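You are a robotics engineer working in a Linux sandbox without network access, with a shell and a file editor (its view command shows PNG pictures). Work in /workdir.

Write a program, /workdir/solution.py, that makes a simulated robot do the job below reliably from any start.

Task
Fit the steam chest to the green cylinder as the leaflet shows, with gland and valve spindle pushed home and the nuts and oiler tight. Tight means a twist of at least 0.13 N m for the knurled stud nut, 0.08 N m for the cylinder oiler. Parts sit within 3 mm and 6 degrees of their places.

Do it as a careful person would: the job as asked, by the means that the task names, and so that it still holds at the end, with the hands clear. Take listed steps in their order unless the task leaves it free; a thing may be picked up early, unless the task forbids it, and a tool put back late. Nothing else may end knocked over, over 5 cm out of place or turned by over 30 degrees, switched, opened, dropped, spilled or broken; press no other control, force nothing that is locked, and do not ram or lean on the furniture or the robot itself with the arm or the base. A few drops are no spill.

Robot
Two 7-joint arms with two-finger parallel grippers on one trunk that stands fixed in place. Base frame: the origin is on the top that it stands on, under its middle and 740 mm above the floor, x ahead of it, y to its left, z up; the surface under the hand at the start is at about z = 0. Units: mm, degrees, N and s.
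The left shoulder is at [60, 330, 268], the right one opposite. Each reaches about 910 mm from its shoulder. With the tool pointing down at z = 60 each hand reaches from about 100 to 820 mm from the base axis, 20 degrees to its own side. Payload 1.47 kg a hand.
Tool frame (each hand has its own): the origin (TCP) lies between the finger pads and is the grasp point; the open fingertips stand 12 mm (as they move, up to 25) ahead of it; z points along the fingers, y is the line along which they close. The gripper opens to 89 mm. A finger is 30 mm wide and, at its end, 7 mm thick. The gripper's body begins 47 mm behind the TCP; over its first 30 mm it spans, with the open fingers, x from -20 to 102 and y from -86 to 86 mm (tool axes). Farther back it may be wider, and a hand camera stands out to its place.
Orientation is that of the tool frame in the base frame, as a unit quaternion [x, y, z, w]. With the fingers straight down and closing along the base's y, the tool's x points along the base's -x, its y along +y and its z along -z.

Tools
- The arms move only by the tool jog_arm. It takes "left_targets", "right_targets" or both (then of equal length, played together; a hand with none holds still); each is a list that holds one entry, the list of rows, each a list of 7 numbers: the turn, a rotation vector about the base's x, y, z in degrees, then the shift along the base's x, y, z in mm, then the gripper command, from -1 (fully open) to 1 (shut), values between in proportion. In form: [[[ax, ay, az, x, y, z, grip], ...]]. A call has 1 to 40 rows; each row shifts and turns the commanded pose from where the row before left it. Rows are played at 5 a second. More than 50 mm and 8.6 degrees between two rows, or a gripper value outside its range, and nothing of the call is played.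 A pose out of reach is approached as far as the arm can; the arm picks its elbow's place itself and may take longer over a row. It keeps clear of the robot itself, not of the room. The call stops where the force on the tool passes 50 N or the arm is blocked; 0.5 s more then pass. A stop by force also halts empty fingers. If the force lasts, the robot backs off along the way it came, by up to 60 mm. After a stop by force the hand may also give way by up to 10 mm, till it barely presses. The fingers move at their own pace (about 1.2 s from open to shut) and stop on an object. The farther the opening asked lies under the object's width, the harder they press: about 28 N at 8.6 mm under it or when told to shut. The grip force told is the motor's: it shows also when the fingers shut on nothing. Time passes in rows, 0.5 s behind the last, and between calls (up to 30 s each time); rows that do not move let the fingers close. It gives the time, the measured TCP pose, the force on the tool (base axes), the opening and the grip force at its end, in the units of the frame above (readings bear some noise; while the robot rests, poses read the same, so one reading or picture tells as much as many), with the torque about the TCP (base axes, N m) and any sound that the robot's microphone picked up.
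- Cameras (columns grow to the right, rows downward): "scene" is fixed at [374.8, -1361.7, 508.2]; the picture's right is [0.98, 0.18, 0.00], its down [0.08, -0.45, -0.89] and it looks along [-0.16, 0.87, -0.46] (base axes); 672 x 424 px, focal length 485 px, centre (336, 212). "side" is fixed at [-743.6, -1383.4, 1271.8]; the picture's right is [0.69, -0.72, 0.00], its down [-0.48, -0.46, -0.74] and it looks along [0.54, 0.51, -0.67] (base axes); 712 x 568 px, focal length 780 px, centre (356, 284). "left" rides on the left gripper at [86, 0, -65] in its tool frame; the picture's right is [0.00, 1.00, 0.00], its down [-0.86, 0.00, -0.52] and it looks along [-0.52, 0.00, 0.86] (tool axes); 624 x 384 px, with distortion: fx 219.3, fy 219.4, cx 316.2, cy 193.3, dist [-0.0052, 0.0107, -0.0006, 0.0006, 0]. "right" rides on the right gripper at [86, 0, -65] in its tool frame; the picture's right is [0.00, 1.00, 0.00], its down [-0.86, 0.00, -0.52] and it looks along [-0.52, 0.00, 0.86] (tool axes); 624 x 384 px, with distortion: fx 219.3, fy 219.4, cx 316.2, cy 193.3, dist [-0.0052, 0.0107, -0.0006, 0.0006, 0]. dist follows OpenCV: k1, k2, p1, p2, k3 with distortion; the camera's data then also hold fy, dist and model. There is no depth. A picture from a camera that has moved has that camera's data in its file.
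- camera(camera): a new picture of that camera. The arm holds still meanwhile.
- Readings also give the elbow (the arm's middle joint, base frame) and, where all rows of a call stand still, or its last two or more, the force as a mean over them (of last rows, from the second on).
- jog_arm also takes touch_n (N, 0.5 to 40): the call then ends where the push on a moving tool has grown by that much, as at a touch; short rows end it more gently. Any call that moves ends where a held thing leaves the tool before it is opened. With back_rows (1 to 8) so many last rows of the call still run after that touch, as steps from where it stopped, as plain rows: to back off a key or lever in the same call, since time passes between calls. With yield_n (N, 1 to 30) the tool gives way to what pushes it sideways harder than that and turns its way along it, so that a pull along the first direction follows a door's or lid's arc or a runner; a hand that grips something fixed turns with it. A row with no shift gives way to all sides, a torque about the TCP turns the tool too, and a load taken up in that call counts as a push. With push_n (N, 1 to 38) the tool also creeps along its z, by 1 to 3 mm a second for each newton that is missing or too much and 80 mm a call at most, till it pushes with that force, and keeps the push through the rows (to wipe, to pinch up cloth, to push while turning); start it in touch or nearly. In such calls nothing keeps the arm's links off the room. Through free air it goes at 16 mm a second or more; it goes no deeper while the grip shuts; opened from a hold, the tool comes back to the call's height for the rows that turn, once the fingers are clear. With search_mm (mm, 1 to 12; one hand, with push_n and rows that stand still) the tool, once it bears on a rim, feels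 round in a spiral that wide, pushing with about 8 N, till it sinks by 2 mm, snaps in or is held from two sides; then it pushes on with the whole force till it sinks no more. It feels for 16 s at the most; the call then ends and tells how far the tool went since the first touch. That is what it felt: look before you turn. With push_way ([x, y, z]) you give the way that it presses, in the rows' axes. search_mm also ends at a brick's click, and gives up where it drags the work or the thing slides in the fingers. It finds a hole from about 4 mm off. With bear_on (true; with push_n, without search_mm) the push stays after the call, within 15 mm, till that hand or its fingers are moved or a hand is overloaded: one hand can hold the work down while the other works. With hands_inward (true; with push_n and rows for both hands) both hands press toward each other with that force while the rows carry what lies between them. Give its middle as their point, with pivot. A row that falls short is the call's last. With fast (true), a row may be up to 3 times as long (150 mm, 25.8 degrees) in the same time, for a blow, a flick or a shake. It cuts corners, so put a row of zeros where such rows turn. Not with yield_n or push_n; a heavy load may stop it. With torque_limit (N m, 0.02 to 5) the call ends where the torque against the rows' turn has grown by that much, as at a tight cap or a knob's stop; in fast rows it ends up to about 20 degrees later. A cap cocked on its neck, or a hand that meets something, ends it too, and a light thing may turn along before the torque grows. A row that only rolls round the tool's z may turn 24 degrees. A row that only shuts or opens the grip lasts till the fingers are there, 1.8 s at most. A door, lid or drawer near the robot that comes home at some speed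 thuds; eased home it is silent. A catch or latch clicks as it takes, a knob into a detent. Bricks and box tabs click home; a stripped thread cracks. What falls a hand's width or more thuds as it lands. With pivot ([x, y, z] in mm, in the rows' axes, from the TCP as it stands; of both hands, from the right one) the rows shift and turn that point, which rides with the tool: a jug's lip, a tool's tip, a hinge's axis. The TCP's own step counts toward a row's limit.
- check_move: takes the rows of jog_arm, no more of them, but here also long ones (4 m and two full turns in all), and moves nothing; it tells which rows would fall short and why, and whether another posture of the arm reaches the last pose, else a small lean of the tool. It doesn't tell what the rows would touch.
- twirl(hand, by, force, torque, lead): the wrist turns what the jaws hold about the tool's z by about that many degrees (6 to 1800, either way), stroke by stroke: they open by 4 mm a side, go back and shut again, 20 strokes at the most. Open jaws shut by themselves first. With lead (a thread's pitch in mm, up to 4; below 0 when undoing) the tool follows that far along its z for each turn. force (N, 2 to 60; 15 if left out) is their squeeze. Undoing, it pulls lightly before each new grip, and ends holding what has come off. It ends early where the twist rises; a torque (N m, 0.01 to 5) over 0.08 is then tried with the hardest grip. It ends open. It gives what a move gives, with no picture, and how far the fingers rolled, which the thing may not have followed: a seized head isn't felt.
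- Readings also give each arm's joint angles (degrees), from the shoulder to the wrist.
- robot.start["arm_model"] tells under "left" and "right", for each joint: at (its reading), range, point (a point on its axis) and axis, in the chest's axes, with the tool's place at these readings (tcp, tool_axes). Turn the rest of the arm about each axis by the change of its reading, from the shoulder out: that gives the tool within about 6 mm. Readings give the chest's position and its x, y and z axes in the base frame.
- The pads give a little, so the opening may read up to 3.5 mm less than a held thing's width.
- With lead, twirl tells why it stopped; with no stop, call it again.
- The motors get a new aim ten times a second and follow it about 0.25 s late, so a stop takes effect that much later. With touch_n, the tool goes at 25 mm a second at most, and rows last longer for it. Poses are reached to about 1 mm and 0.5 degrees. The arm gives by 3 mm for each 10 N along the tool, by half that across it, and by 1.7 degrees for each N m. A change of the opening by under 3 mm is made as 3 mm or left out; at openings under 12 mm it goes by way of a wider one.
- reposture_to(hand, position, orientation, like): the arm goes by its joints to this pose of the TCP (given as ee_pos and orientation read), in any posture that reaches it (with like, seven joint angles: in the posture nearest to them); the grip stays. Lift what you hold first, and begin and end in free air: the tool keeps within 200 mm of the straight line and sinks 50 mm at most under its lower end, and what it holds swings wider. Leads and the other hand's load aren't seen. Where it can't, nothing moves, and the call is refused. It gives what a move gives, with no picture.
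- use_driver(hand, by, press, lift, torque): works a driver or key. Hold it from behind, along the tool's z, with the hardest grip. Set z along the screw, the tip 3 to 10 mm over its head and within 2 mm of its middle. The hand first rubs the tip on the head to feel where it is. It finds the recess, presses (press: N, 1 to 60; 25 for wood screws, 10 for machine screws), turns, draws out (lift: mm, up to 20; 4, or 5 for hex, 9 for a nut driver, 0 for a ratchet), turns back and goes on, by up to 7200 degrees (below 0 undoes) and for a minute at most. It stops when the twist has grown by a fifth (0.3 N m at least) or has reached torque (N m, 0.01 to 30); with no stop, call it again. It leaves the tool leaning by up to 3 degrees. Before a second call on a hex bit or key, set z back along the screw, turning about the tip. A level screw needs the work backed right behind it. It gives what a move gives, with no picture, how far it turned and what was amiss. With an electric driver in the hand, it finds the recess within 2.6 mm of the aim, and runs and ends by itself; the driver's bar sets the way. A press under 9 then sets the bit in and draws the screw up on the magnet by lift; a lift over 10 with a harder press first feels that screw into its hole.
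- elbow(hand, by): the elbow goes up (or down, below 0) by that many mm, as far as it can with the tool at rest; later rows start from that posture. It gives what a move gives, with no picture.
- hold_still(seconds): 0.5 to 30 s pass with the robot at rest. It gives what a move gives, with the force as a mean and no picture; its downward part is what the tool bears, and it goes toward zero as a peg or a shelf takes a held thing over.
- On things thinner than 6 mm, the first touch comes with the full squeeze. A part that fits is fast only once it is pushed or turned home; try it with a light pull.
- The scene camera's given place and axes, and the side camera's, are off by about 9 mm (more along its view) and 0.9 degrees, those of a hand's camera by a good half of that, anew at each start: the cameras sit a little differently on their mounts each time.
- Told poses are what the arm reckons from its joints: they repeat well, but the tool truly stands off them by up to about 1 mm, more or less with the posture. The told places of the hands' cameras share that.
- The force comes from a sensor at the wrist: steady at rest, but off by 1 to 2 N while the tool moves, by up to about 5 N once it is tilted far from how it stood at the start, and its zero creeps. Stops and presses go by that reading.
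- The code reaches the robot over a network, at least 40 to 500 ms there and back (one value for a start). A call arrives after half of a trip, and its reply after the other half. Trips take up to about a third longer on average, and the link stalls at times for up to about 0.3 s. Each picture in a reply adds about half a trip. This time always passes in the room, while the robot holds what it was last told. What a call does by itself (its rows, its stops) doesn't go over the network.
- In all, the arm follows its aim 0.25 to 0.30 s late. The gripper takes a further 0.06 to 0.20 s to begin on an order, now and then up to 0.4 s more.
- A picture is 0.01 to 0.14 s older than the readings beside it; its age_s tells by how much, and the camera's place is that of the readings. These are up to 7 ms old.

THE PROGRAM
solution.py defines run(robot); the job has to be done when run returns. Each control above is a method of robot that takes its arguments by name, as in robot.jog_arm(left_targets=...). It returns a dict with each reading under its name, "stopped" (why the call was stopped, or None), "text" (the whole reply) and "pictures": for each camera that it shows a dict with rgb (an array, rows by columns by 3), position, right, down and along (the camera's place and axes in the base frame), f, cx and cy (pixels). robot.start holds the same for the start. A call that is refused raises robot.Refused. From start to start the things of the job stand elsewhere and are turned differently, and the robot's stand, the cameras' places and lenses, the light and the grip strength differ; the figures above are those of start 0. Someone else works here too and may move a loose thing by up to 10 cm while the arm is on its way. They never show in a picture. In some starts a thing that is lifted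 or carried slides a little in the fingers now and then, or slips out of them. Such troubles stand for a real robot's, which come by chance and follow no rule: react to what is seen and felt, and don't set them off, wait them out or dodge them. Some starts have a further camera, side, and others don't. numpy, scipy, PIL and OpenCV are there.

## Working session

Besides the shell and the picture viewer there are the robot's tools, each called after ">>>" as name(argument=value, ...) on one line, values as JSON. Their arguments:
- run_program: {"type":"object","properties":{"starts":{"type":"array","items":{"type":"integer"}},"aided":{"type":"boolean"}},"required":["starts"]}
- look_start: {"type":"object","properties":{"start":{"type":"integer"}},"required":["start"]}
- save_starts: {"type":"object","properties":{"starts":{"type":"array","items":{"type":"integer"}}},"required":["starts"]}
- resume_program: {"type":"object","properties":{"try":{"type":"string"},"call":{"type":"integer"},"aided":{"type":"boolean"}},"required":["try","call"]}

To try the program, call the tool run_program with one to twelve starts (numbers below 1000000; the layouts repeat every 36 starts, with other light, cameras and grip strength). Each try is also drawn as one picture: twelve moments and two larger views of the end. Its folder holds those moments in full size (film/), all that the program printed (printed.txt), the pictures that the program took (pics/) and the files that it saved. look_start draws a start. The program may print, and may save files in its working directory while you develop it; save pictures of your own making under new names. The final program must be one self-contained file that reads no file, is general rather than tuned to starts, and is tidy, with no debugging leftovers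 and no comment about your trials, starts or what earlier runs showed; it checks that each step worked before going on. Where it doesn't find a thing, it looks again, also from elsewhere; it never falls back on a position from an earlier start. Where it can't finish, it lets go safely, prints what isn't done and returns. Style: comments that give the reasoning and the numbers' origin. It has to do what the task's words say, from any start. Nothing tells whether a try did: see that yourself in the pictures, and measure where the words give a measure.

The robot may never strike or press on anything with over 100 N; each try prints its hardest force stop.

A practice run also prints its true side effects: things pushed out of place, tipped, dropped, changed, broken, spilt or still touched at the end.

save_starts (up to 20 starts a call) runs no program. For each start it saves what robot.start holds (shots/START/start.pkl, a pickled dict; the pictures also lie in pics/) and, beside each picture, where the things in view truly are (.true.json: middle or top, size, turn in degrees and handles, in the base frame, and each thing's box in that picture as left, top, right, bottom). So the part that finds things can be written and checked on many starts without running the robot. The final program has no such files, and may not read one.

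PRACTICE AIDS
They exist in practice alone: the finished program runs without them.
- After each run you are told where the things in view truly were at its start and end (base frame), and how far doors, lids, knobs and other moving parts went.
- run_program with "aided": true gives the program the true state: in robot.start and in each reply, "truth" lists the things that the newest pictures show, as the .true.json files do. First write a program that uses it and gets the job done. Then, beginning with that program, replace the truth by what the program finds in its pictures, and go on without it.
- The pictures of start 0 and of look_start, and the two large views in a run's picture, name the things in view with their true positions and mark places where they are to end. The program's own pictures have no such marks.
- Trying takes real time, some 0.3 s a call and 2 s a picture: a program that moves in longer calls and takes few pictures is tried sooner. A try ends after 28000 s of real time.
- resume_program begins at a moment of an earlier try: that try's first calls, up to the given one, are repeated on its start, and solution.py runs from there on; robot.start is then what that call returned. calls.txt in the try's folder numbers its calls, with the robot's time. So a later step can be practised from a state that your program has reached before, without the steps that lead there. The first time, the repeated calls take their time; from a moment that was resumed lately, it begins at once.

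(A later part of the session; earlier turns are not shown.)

>>> run_program(starts=[4,10,19,27], aided=true)

```text
start 4: the program ran to its end; ended at 691 s after 343 calls; force stops 0; side effects: sc chest was dropped, not set down; sc valve was dropped, not set down; sc gasket2 was dropped, not set down; picture: runs/051_start4/film.png
truly, at the start (base frame, mm): copper gasket middle [151.0, 141.0, 21.0], turned -111.0 degrees; steam chest middle [438.0, -135.0, 13.0], turned 103.0 degrees; slide valve middle [119.0, -235.0, 11.0], turned -7.0 degrees; brass gland middle [294.0, -80.0, 10.0], turned 159.0 degrees; valve spindle middle [178.0, -352.0, 25.0], turned -70.0 degrees; copper gasket middle [240.0, 108.0, 21.0], turned -111.0 degrees; chest cover middle [418.0, -303.0, 13.0], turned -67.0 degrees; cylinder oiler middle [189.0, -238.0, 12.0], turned 45.0 degrees; knurled stud nut middle [207.0, -118.0, 6.0], turned 31.0 degrees; knurled stud nut middle [324.0, -470.0, 6.0], turned -73.0 degrees; knurled stud nut middle [289.0, -425.0, 6.0], turned -33.0 degrees; knurled stud nut middle [394.0, -419.0, 6.0], turned -115.0 degrees; leaflet middle [601.0, -168.0, 133.0], turned -91.0 degrees; spindle rest middle [178.0, -356.0, 14.0], turned -70.0 degrees; green cylinder middle [296.0, -204.0, 65.0], turned -90.0 degrees
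truly, at the end (base frame, mm): copper gasket middle [151.0, 141.0, 21.0], turned -111.0 degrees; steam chest middle [351.0, -91.0, 18.0], turned 150.0 degrees; slide valve middle [294.0, -184.0, 90.0], turned 90.0 degrees; brass gland middle [279.0, -77.0, 10.0], turned 149.0 degrees; valve spindle middle [178.0, -352.0, 25.0], turned -70.0 degrees; copper gasket middle [295.0, -186.0, 79.0], turned 90.0 degrees; chest cover middle [418.0, -303.0, 13.0], turned -67.0 degrees; cylinder oiler middle [189.0, -238.0, 12.0], turned 45.0 degrees; knurled stud nut middle [207.0, -118.0, 6.0], turned 31.0 degrees; knurled stud nut middle [324.0, -470.0, 6.0], turned -73.0 degrees; knurled stud nut middle [289.0, -425.0, 6.0], turned -33.0 degrees; knurled stud nut middle [394.0, -419.0, 6.0], turned -115.0 degrees; idler gear middle [131.0, -840.0, 19.0], turned -73.0 degrees; double gear middle [6.0, -835.0, 19.0], turned -56.0 degrees; steel spoke middle [256.0, 481.0, 22.0], turned 1.0 degrees; steel spoke middle [256.0, 442.0, 22.0], turned 0.0 degrees
Setback with the first gasket: dropped on purpose.
Setback with the slide valve: dropped on purpose.
Setback with the chest: dropped on purpose.
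Setback with the chest: the chest is not where it was.
Setback with the chest: the fingers did not get hold of the chest.
Setback with the chest: the chest is not where it was.
Setback with the chest: the fingers did not get hold of the chest.
Not fitted: the chest, the gland, the valve spindle, the second gasket, the cover, nut 1, nut 2, the oiler.
691 s; real 637 cpu 141

start 10: the program ran to its end; ended at 703 s after 328 calls; force stops 0; side effects: none; picture: runs/051_start10/film.png
truly, at the start (base frame, mm): copper gasket middle [246.0, 115.0, 21.0], turned -103.0 degrees; steam chest middle [94.0, -129.0, 13.0], turned 149.0 degrees; slide valve middle [335.0, 192.0, 11.0], turned 86.0 degrees; brass gland middle [459.0, -164.0, 10.0], turned 163.0 degrees; valve spindle middle [197.0, -420.0, 25.0], turned -81.0 degrees; copper gasket middle [340.0, 93.0, 21.0], turned -103.0 degrees; chest cover middle [266.0, -42.0, 13.0], turned 79.0 degrees; cylinder oiler middle [87.0, -498.0, 12.0], turned 95.0 degrees; knurled stud nut middle [355.0, -351.0, 6.0], turned -154.0 degrees; knurled stud nut middle [383.0, -281.0, 6.0], turned 103.0 degrees; knurled stud nut middle [308.0, -351.0, 6.0], turned 85.0 degrees; knurled stud nut middle [274.0, -412.0, 6.0], turned -4.0 degrees; gasket rack middle [293.0, 104.0, 10.0], turned -103.0 degrees; green cylinder middle [296.0, -204.0, 65.0], turned -90.0 degrees; leaflet middle [604.0, -152.0, 133.0], turned -92.0 degrees; spindle rest middle [197.0, -423.0, 14.0], turned -81.0 degrees
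truly, at the end (base frame, mm): copper gasket middle [246.0, 115.0, 21.0], turned -103.0 degrees; steam chest middle [295.0, -184.0, 93.0], turned -90.0 degrees; slide valve middle [295.0, -189.0, 89.0], turned 89.0 degrees; brass gland middle [293.0, -165.0, 92.0], turned 7.0 degrees; valve spindle middle [197.0, -420.0, 25.0], turned -81.0 degrees; copper gasket middle [296.0, -186.0, 79.0], turned 90.0 degrees; chest cover middle [266.0, -42.0, 13.0], turned 79.0 degrees; cylinder oiler middle [87.0, -498.0, 12.0], turned 95.0 degrees; knurled stud nut middle [355.0, -351.0, 6.0], turned -154.0 degrees; knurled stud nut middle [383.0, -281.0, 6.0], turned 103.0 degrees; knurled stud nut middle [308.0, -351.0, 6.0], turned 85.0 degrees; knurled stud nut middle [274.0, -412.0, 6.0], turned -4.0 degrees; idler gear middle [131.0, -840.0, 19.0], turned -73.0 degrees; double gear middle [6.0, -835.0, 19.0], turned -56.0 degrees; steel spoke middle [256.0, 481.0, 22.0], turned 1.0 degrees; steel spoke middle [256.0, 442.0, 22.0], turned 0.0 degrees
Setback with the first gasket: dropped on purpose.
Setback with the slide valve: dropped on purpose.
Setback with the chest: dropped on purpose.
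Setback with the gland: dropped on purpose.
Setback with the gland: there is no grip from which the gland can be fitted.
Setback with the gland: there is no grip from which the gland can be fitted.
Setback with the gland: the fingers did not get hold of the gland.
Setback with the gland: there is no grip from which the gland can be fitted.
Not fitted: the gland, the valve spindle, the second gasket, the cover, nut 1, nut 2, the oiler.
703 s; real 661 cpu 102

start 19: the program ran to its end; ended at 616 s after 322 calls; force stops 0; side effects: none; picture: runs/051_start19/film.png
truly, at the start (base frame, mm): copper gasket middle [225.0, 229.0, 21.0], turned -84.0 degrees; steam chest middle [288.0, 81.0, 13.0], turned 141.0 degrees; slide valve middle [528.0, 238.0, 11.0], turned -78.0 degrees; brass gland middle [379.0, -221.0, 10.0], turned -126.0 degrees; valve spindle middle [191.0, -351.0, 25.0], turned -106.0 degrees; copper gasket middle [320.0, 239.0, 21.0], turned -84.0 degrees; chest cover middle [452.0, 172.0, 13.0], turned -3.0 degrees; cylinder oiler middle [390.0, -94.0, 12.0], turned -78.0 degrees; knurled stud nut middle [209.0, -462.0, 6.0], turned -120.0 degrees; knurled stud nut middle [446.0, -58.0, 6.0], turned 150.0 degrees; knurled stud nut middle [471.0, -382.0, 6.0], turned -56.0 degrees; knurled stud nut middle [186.0, -132.0, 6.0], turned 64.0 degrees; leaflet middle [602.0, -102.0, 133.0], turned -90.0 degrees; green cylinder middle [296.0, -104.0, 65.0], turned -90.0 degrees; gasket rack middle [273.0, 234.0, 10.0], turned -84.0 degrees; domed hub cap middle [381.0, 405.0, 12.0], turned -90.0 degrees
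truly, at the end (base frame, mm): copper gasket middle [297.0, -85.0, 79.0], turned 90.0 degrees; steam chest middle [288.0, 81.0, 13.0], turned 141.0 degrees; slide valve middle [297.0, -87.0, 89.0], turned 91.0 degrees; brass gland middle [379.0, -221.0, 10.0], turned -126.0 degrees; valve spindle middle [191.0, -351.0, 25.0], turned -106.0 degrees; copper gasket middle [320.0, 239.0, 21.0], turned -84.0 degrees; chest cover middle [404.0, 157.0, 13.0], turned -2.0 degrees; cylinder oiler middle [390.0, -94.0, 12.0], turned -78.0 degrees; knurled stud nut middle [209.0, -462.0, 6.0], turned -120.0 degrees; knurled stud nut middle [446.0, -58.0, 6.0], turned 150.0 degrees; knurled stud nut middle [471.0, -382.0, 6.0], turned -56.0 degrees; knurled stud nut middle [186.0, -132.0, 6.0], turned 64.0 degrees; idler gear middle [131.0, -740.0, 19.0], turned -73.0 degrees; steel spoke middle [256.0, 581.0, 22.0], turned 1.0 degrees; steel spoke middle [256.0, 542.0, 22.0], turned 0.0 degrees; double gear middle [6.0, -735.0, 19.0], turned -56.0 degrees
Setback with the first gasket: dropped on purpose.
Setback with the first gasket: the gasket slipped out of the fingers.
Setback with the slide valve: dropped on purpose.
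Setback with the slide valve: the valve is not in its place.
Setback with the slide valve: the valve is not in its place.
Setback with the slide valve: the valve is not in its place.
Setback with the slide valve: the valve is not in its place.
Not fitted: the slide valve, the chest, the gland, the valve spindle, the second gasket, the cover, nut 1, nut 2, the oiler.
616 s; real 576 cpu 66

start 27: the program ran to its end; ended at 667 s after 324 calls; force stops 0; side effects: none; picture: runs/051_start27/film.png
truly, at the start (base frame, mm): copper gasket middle [216.0, 122.0, 21.0], turned -85.0 degrees; steam chest middle [176.0, -27.0, 13.0], turned 44.0 degrees; slide valve middle [373.0, -61.0, 11.0], turned 21.0 degrees; brass gland middle [116.0, -210.0, 10.0], turned 21.0 degrees; valve spindle middle [148.0, -447.0, 25.0], turned -101.0 degrees; copper gasket middle [312.0, 130.0, 21.0], turned -85.0 degrees; chest cover middle [486.0, 143.0, 13.0], turned 22.0 degrees; cylinder oiler middle [300.0, -376.0, 12.0], turned 85.0 degrees; knurled stud nut middle [231.0, -335.0, 6.0], turned -53.0 degrees; knurled stud nut middle [205.0, -237.0, 6.0], turned -129.0 degrees; knurled stud nut middle [167.0, -161.0, 6.0], turned 10.0 degrees; knurled stud nut middle [488.0, -491.0, 6.0], turned -56.0 degrees; leaflet middle [608.0, -175.0, 133.0], turned -89.0 degrees; green cylinder middle [296.0, -204.0, 65.0], turned -90.0 degrees; gasket rack middle [264.0, 126.0, 10.0], turned -85.0 degrees; domed hub cap middle [381.0, 305.0, 12.0], turned -90.0 degrees
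truly, at the end (base frame, mm): copper gasket middle [216.0, 122.0, 21.0], turned -85.0 degrees; steam chest middle [297.0, -184.0, 93.0], turned -90.0 degrees; slide valve middle [297.0, -185.0, 89.0], turned -90.0 degrees; brass gland middle [295.0, -162.0, 106.0], turned -35.0 degrees; valve spindle middle [148.0, -447.0, 25.0], turned -101.0 degrees; copper gasket middle [297.0, -184.0, 79.0], turned -90.0 degrees; chest cover middle [486.0, 143.0, 13.0], turned 22.0 degrees; cylinder oiler middle [300.0, -376.0, 12.0], turned 85.0 degrees; knurled stud nut middle [231.0, -335.0, 6.0], turned -53.0 degrees; knurled stud nut middle [205.0, -237.0, 6.0], turned -129.0 degrees; knurled stud nut middle [167.0, -161.0, 6.0], turned 10.0 degrees; knurled stud nut middle [488.0, -491.0, 6.0], turned -56.0 degrees; idler gear middle [131.0, -840.0, 19.0], turned -73.0 degrees; double gear middle [6.0, -835.0, 19.0], turned -56.0 degrees; steel spoke middle [256.0, 481.0, 22.0], turned 1.0 degrees; spindle rest middle [146.0, -450.0, 14.0], turned -101.0 degrees
Setback with the first gasket: dropped on purpose.
Setback with the slide valve: dropped on purpose.
Setback with the chest: dropped on purpose.
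Setback with the gland: dropped on purpose.
Setback with the gland: there is no grip from which the gland can be fitted.
Setback with the gland: there is no grip from which the gland can be fitted.
Setback with the gland: there is no grip from which the gland can be fitted.
Setback with the gland: there is no grip from which the gland can be fitted.
Not fitted: the gland, the valve spindle, the second gasket, the cover, nut 1, nut 2, the oiler.
667 s; real 622 cpu 114
```

```bash
cd /workdir; wc -l src/*.py; ls runs | tail -5; ls runs/051; cat dev/b.sh; cat dev/x8.py; cat dev/L
```

```text
   426 src/a_shapes.py
   309 src/b_edges.py
   370 src/c_find.py
   331 src/d_motion.py
   170 src/e_plan.py
   496 src/f_job.py
   327 src/g_steps.py
  2429 total
050_start9
051_start10
051_start19
051_start27
051_start4
#!/bin/bash
# b.sh [last step] [state file]
cd /workdir
{ cat src/*.py dev/shim.py $X; echo "LAST=${1:-99}"; if [ -n "$2" ]; then python -c "
import zlib,base64,sys; print('STATE=',base64.b64encode(zlib.compress(open('$2','rb').read())))"; else echo "STATE=None"; fi; cat dev/run.py; } > solution.py
python -c "import ast;ast.parse(open('solution.py').read())" && wc -l solution.py
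# drop each part once on its way to the seat
DROP={'armed':False,'done':set(),'rng':None}
_mv=Arm.move
def _move(self,*poses,**k):
    if DROP['armed'] and self.holding and k.get('step')==49:
        DROP['armed']=False; rng=DROP['rng']
        rows=self.rows(self.aim,list(poses),49,8.5); n=int(rng.integers(1,len(rows)+1)); n=min(n,36)
        part=self.holding; w=self.width; op=float(np.clip(1-2*(w+16)/89,-1,1))
        rows=rows[:n]+[r[:6]+[op] for r in (rows[n:n+2]+[[0.]*7]*3)[:3]]
        r=self.robot.jog_arm(**{self.side+'_targets':[rows]}); self.holding=None; self.reply=r; self.aim=self.tool
        part.pose=self.tool@self.in_hand; part.lost=True; note('DROP',part.kind,n,ps(part.pose))
        raise Setback('dropped on purpose')
    return _mv(self,*poses,**k)
Arm.move=_move
_ta=Job.take_aim
def _take_aim(job,arm,step,seat):
    if DROP['rng'] is None: DROP['rng']=np.random.default_rng(int(abs(job.cylinder.pose[:3,3]).sum()*1000))
    if step.name not in DROP['done']: DROP['done'].add(step.name); DROP['armed']=True
    if step.twist and not DROP['armed']:
        job.clear_hands(); p=job.choose(step.kind); job.parts.remove(p); p.step=step; DROP['skipped']=DROP.get('skipped',[])+[step]; job.stands.append(p); raise Setback('enough of this one')
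    _ta(job,arm,step,seat)
Job.take_aim=_take_aim
Job.undone=lambda job:[s for s in STEPS if not any(p.step is s for p in job.fitted) and not any(s is x for x in DROP.get('skipped',[])) and s.name not in ('nut 3','nut 4')]
#!/bin/bash
# L run from-pattern [width] : log from a step on, without checks
awk -v p="===== $2 " 'index($0,p)==1{f=1} f' /workdir/runs/$1/log.txt | grep -v "every row is in reach" | sed 's/the force on the tool changed by as much as was asked.*/TOUCH/; s/ (\(left\|right\) hand)//; s/jog_a //; s/, /,/g; s/  */ /g' | cut -c1-${3:-200}ls: cannot access 'runs/051': No such file or directory
```

```bash
cd /workdir; cat src/g_steps.py
```

```text
# ------------------------------------------------------------------------------------------
# The assembly
# ------------------------------------------------------------------------------------------
def any_yaw(place, step):
    return [pose(place, yaw) for yaw in range(0, 360, step)]


def any_roll(place, step):
    return [pose(place, roll=roll) for roll in range(0, 360, step)]


# A step of the leaflet, in the cylinder's frame. The part goes to one of its seats along way,
# from lead mm before it, where it is still 4 to 6 mm clear. It counts as fitted within slack of
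# its seat. One that is screwed on goes the last mm on a thread, until it takes the twist.
Step = collections.namedtuple("Step", "name kind seats way lead slack thread pitch twist",
                              defaults=(0, 0, 0))
STEPS = [
    Step("the first gasket", "gasket", any_yaw(78 * Z, 180), -Z, 56, (2, 2, 1.5)),
    # The chest's window leaves the valve 1 mm on either side.
    Step("the slide valve", "valve", any_yaw(78 * Z, 180), -Z, 8, (1.8, 1.2, 1.5)),
    Step("the chest", "chest", [pose(80 * Z)], -Z, 54, (2, 2, 1.5)),
    Step("the gland", "gland", any_roll((48, 0, 93), 60), -X, 18, (2.5, 2.5, 2.5)),
    Step("the valve spindle", "spindle", any_roll((62, 0, 93), 20), -X, 110, (3, 2.5, 2.5)),
    Step("the second gasket", "gasket", any_yaw(106 * Z, 180), -Z, 28, (2, 2, 2)),
    Step("the cover", "cover", any_yaw(108 * Z, 180), -Z, 26, (2, 2, 2)),
    *(Step(f"nut {number}", "nut", any_yaw(stud + 116 * Z, 30), -Z, 18, (2.5, 2.5, 2), 5, 0.8, 0.13)
      for number, stud in enumerate(STUDS, 1)),
    Step("the oiler", "oiler", any_yaw(126 * Z, 30), -Z, 12, (2.5, 2.5, 2), 3.5, 1.0, 0.08),
]


class Job(Bench):
    TRIES = 10      # for each step

    # ---- where a part stands, compared with its seat -------------------------------------
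    def offset(self, part, step):
        """The seat nearest to a part, and the part's shift and angle from it. A part with many
        seats is round, and may stand turned any way about its axis."""
        at = inv(self.cylinder.pose) @ part.pose
        seat = min(step.seats, key=lambda seat: norm(difference(seat, at)[1]))
        shift, degrees = difference(seat, at)
        return seat, shift, norm(np.cross(degrees, step.way) if len(step.seats) > 2 else degrees)

    def seated(self, part, step, more_slack=0):
        _, shift, angle = self.offset(part, step)
        beyond = np.clip(shift @ step.way, 0, 2)        # it can't be: that is the camera's error
        return (np.abs(shift - beyond * step.way) - more_slack < step.slack).all() and angle < 4

    def on_its_way(self, part, step):
        """Whether a part is on its studs or in its bore, so that it can't be lifted away."""
        _, shift, angle = self.offset(part, step)
        return step.kind != "valve" and angle < 10 and norm(np.cross(shift, step.way)) < 4 \
            and -4 < -shift @ step.way < step.lead - 5

    def look_at_seat(self, arm, seat, grip, then=()):
        """A picture with the seat under the camera and any load out of the line of sight. The
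        hand is turned as it is for fitting, so that the arm's errors are much the same."""
        at = self.cylinder.pose @ seat
        tool = rigid((at @ grip)[:3, :3], at[:3, 3]) @ pose((-45, 0, -80))
        self.go(arm, self.clear_of_ground(arm, tool), then)
        return arm.look()

    def measure_at_seat(self, view, part, step):
        """Find a part at its seat or on the way there; returns whether it shows. Only the valve
        has no guide, and can be far off sideways."""
        seat, others = self.offset(part, step)[0], self.things()
        x, y, z = self.cylinder.pose[:3, :3].T
        way, reach = self.cylinder.pose[:3, :3] @ step.way, min(step.lead - 5, 30) / 2
        part.pose = self.cylinder.pose @ seat
        if step.kind == "valve":
            edges = match(view, part, lattice((x, 18, 0.5), (y, 5, 0.5)), lattice((z, 6, 2)),
                          [1, 1, 0.3, 0.3, 0.3, 1.5], others)
        else:
            edges = match(view, part, lattice((way, reach, 0.5), (y, 0.5, 0.5)) - reach * way,
                          [ORIGIN], [0.7, 0.7, 0.7, 1, 1, 1], others)
        colours = likeness(view, part, view.unhidden([view.arm.holding] * bool(view.arm.holding)))
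        note("seated", part.kind, *self.offset(part, step)[1:], round(edges, 2), round(colours, 2))
        return edges > 0.45 and edges + colours > 0.9

    def views_of_assembly(self, point, sides=(0, 45, -45, 90, -90)):
        return self.views_of(point, heading(self.cylinder.pose[:, 0]) + np.array(sides))

    def in_place(self, part, step, first_views=(), more_slack=0):
        """Whether a part is seen in its place, before two looks have shown it out of place or
        four not at all. How far the gland and the spindle are in shows best from the side."""
        views = self.views_of_assembly(part.centre) if step.way[2] else \
            self.views_of_assembly(self.cylinder.pose[:3] @ (65, 0, 93, 1), (90, -90, 60, -60))
        elsewhere, at = [], part.pose
        for view in itertools.islice(itertools.chain(first_views, views), 4):
            self.measure_assembly(view)
            if self.measure_at_seat(view, part, step):
                if self.seated(part, step, more_slack):
                    part.lost = False
                    return True
                elsewhere.append(part.pose)
                if len(elsewhere) == 2:
                    break
        part.pose, part.lost = (elsewhere[-1], False) if elsewhere else (at, True)
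        return False

    # ---- bringing a part to its seat -----------------------------------------------------
    def tool_before(self, arm, step, seat, distance):
        """Where the tool is when its load is that far from its seat."""
        return self.cylinder.pose @ pose(-distance * step.way) @ seat @ inv(arm.in_hand)

    def distance_left(self, arm, step, seat):
        return float((seat - inv(self.cylinder.pose) @ arm.tool @ arm.in_hand)[:3, 3] @ step.way)

    def go_to_start(self, arm, step, seat):
        start = self.tool_before(arm, step, seat, step.lead)
        arm.move(moved(start, max(arm.aim[2, 3] - start[2, 3], 0) * Z), step=20)
        arm.way_out = start
        if not arm.move(start, step=5, touch_n=5):
            arm.true_up(start)

    def take_aim(self, arm, step, seat):
        """Carry the load to the start of its way, measuring it and the assembly as it nears."""
        for _ in range(2):      # once more if the cylinder proves to have been moved
            before = self.cylinder.centre
            view = self.look_at_seat(arm, seat, inv(arm.in_hand), [
                self.tool_before(arm, step, seat, distance) for distance in (step.lead, 0)])
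            self.measure_load(view)
            self.measure_assembly(view)
            if norm(self.cylinder.centre - before) < 8:
                break
        self.go_to_start(arm, step, seat)
        # A level way starts far from that view, and nothing guides the valve.
        if step.way[2] == 0 or step.kind == "valve":
            view = arm.look()
            self.measure_load(view)
            self.measure_assembly(view, search=False)
            self.go_to_start(arm, step, seat)

    def slide_in(self, arm, step, seat, stop):
        """Advance the load at 6 mm a second until it bears, or is stop mm from its seat. The
        play on the studs is 0.7 mm and the arm is no truer than that, so a part often catches;
        from there on it is steered by feel alone. Returns whether it got there."""
        way, zero = self.cylinder.pose[:3, :3] @ step.way, arm.wrench
        left, catches = self.distance_left(arm, step, seat), 0
        for _ in range(12):
            before = left
            arm.shift((left - (stop or -2)) * way, step=1.2, touch_n=3, touching=True)
            arm.relax(zero, way)
            left = self.distance_left(arm, step, seat)
            note("slide", step.kind, round(left, 1), (arm.wrench - zero).ravel())
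            catches = catches + 1 if left > before - 1 else 1
            # The distance is good to 2 mm or so; in doubt, a part is there if it goes no farther.
            # The spindle may also have slid along the pads, which the camera can hardly tell.
            arrived = left < stop + (1.8 if catches == 1 else 8 if step.kind == "spindle" else 3.5)
            if arrived or catches > 4:
                break
            # Before it has entered, a part may be farther off than its play.
            arm.wiggle(way, 1.4 + 0.4 * (catches - 1) * (left > step.lead - 8))
            arm.relax(zero, way)
        if arrived and step.kind == "valve":
            arm.true_up(self.tool_before(arm, step, seat, 0))
        if arrived and step.way[2] == 0:
            # Push it home, with half of the force that would shift the cylinder. Then ease
            # off, or it would spring back when let go.
            arm.press([arm.aim] * 6, 6, way)
            arm.shift(0.3 * min((arm.force - zero[0]) @ way, 0) * way, touching=True)
            note("eased", round(self.distance_left(arm, step, seat), 1), (arm.wrench - zero).ravel())
        return arrived

    def insert(self, plan, step, seat):
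        """Bring the held part to its seat, or to the start of its thread."""
        arm = plan.arm
        for _ in range(3):
            if arm.way_out is None:
                self.take_aim(arm, step, seat)
            if self.slide_in(arm, step, seat, step.thread or plan.lift):
                return
            if step.kind == "spindle" and self.distance_left(arm, step, seat) < 28:
                return          # it would drag the gland out with it; push_home does the rest
            self.withdraw(arm)
        raise Setback(f"the {step.kind} catches on its way in")

    def screw_down(self, plan, step, seat):
        """Turn the part between the fingers until it is tight."""
        arm, planned = plan.arm, inv(plan.grip)
        shift, degrees = difference(arm.in_hand, planned)
        arm.holding = arm.way_out = None
        if norm(shift) > 2 or norm(degrees[:2]) > 2:
            # It has slid in the fingers, which have to turn about its axis.
            part_at, arm.in_hand = arm.tool @ arm.in_hand, planned
            arm.grip(plan.opening)
            arm.move(part_at @ plan.grip, step=2, angle=2, touch_n=6, touching=True)
        axis, took_twist = arm.tool[:3, 3], 0

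        def twirl(degrees, over):
            # The strokes drift off the axis, and follow the pitch even if the part does not. The
            # fingers must not come to rub on the cover, which would pass for the twist.
            z = arm.tool[2, 3] + max(0, 0.5 - self.distance_left(arm, step, seat))
            upright = tool_pose((*axis[:2], z), attitude(arm.tool)[0])
            if norm(np.r_[difference(arm.tool, upright)]) > 1.2:
                arm.move(upright, touching=True)
            return arm.twirl(degrees, step.twist + over, step.pitch)

        for _ in range(9):
            if twirl(1200, 0.005) < np.inf:
                # The wrist's reading scatters by 0.02 N m, so one stroke goes well over the
                # twist, or as far as the pads grip. After that the part has to stand fast.
                twirl(45, 0.06)
                took_twist += 1
                if twirl(45, 0.015) < 8 or took_twist == 4:
                    return
        raise Setback(f"the {step.kind} does not get tight")

    def bring(self, part, step):
        """Take a part, fit it and let go. Returns a view of it."""
        seats = [self.offset(part, step)[0]] if self.on_its_way(part, step) else step.seats
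        plan, seat = self.fetch(part, seats, step.twist > 0)
        arm = plan.arm
        if not self.on_its_way(part, step):
            self.lift(arm)
            self.insert(plan, step, seat)
        elif self.distance_left(arm, step, seat) > (step.thread or plan.lift) + 1:
            arm.way_out = self.tool_before(arm, step, seat, step.lead)
            self.insert(plan, step, seat)
        if step.twist:
            self.screw_down(plan, step, seat)
        self.let_go(arm)
        part.pose, arm.opening = self.cylinder.pose @ seat, FULL_OPENING
        return self.look_at_seat(arm, seat, plan.grip)

    def push_home(self, part, step):
        """Push the gland or the spindle in with the edge of the shut fingers, whose tips reach
        5 mm below its axis. Returns a view of it."""
        seat, out = step.seats[0], max(self.offset(part, step)[1][0], 0)
        end = part.shape.corners[:, 0].max()
        grips = [tool_pose((end + 15, 0, tip_reach(0) - 5), yaw) for yaw in (180, 0)]
        for arm, grip in sorted(itertools.product(self.arms, grips), key=lambda option: (
                option[0].strain(self.cylinder.pose @ seat @ option[1]) + 40 * option[0].parked)):
            self.use(arm)
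            arm.opening, arm.in_hand = 0, inv(grip)
            start, home = (self.tool_before(arm, step, seat, d) for d in (out + 8, 0))
            if arm.travel(moved(start, 30 * Z), self.ground(), [start, home]):
                if not arm.move(start, step=4, touch_n=5):
                    self.slide_in(arm, step, seat, 0)
                arm.shift(4 * self.cylinder.pose[:3, 0], step=2, touching=True)
                arm.shift(30 * Z, step=10, touching=True)
                arm.opening = FULL_OPENING
                return self.look_at_seat(arm, seat, grip)
        raise Setback(f"neither arm can get at the {step.kind}")

    # ---- the job as a whole --------------------------------------------------------------
    def unfit(self, part):
        self.fitted.remove(part)
        self.parts.append(part)
        part.step = None

    def review(self):
        """Nothing holds the valve, or the gland without the spindle, so they may be knocked out
        of place. Then what has been fitted since is taken off again."""
        for part in self.fitted:
            last = part is self.fitted[-1]
            if (part.kind == "valve" or part.kind == "gland" and last) \
                    and not self.in_place(part, part.step, more_slack=0 if last else 1):
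                while self.fitted[-1] is not part:
                    top, step = self.fitted[-1], self.fitted[-1].step
                    self.unfit(top)
                    arm = self.fetch(top, [self.offset(top, step)[0]], False)[0].arm
                    arm.way_out = moved(arm.aim, -step.lead * self.cylinder.pose[:3, :3] @ step.way)
                    self.clear_hands()
                self.unfit(part)
                raise Setback(f"the {part.kind} has been knocked out of place")

    def fit(self, step, again):
        part, views = self.choose(step.kind), []
        # The chest may push the valve as it comes down, and later on the spindle holds it.
        if not perched(part) and (len(self.fitted) == 3 or again and 2 <= len(self.fitted) <= 4):
            self.review()
        elif again:
            for view in itertools.islice(self.views_of_assembly(self.cylinder.centre + 30 * Z), 1):
                self.measure_assembly(view)
        if step.way[2] == 0 and self.on_its_way(part, step):
            views = [self.push_home(part, step)]
        elif step.twist or not self.seated(part, step):
            views = [self.bring(part, step)]
        if not self.in_place(part, step, views):
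            raise Setback(f"the {step.kind} is not in its place")
        self.parts.remove(part)
        self.fitted.append(part)
        part.step = step
        if step is STEPS[-1]:
            # The gland and the spindle are only pushed in, and can work out while the nuts are
            # tightened. So the spindle, whose head bears on the gland, is pushed home once more.
            spindle = self.fitted[4]
            self.unfit(spindle)
            self.in_place(spindle, STEPS[4])

    def undone(self):
        return [step for step in STEPS if not any(part.step is step for part in self.fitted)]

    def work(self, errors):
        """Go through the steps. After a setback the hands are cleared, and the step is taken up
        again from what is seen then."""
        setbacks, trouble = collections.Counter(), False
        while self.undone() and max(setbacks.values(), default=0) < self.TRIES:
            step = self.undone()[0]
            note("=====", len(self.fitted) + 1, step.name)
            try:
                if trouble:
                    self.clear_hands()
                if not self.ready:
                    self.set_up()
                self.fit(step, setbacks[step.name] > 0)
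                trouble = False
            except errors as error:
                print(f"Setback with {step.name}: {error}.")
                note("SETBACK", error)
                setbacks[step.name] += 1
                trouble = True


def run(robot):
    job, errors = Job(robot), (Setback, robot.Refused)
    job.work(errors)
    for tidy_up in (job.clear_hands, *(functools.partial(job.park, arm) for arm in job.arms)):
        try:
            tidy_up()
        except errors as error:
            print(f"While clearing the hands: {error}.")
    undone = ", ".join(step.name for step in job.undone())
    print(f"Not fitted: {undone}." if undone else "The steam chest is fitted.")
```

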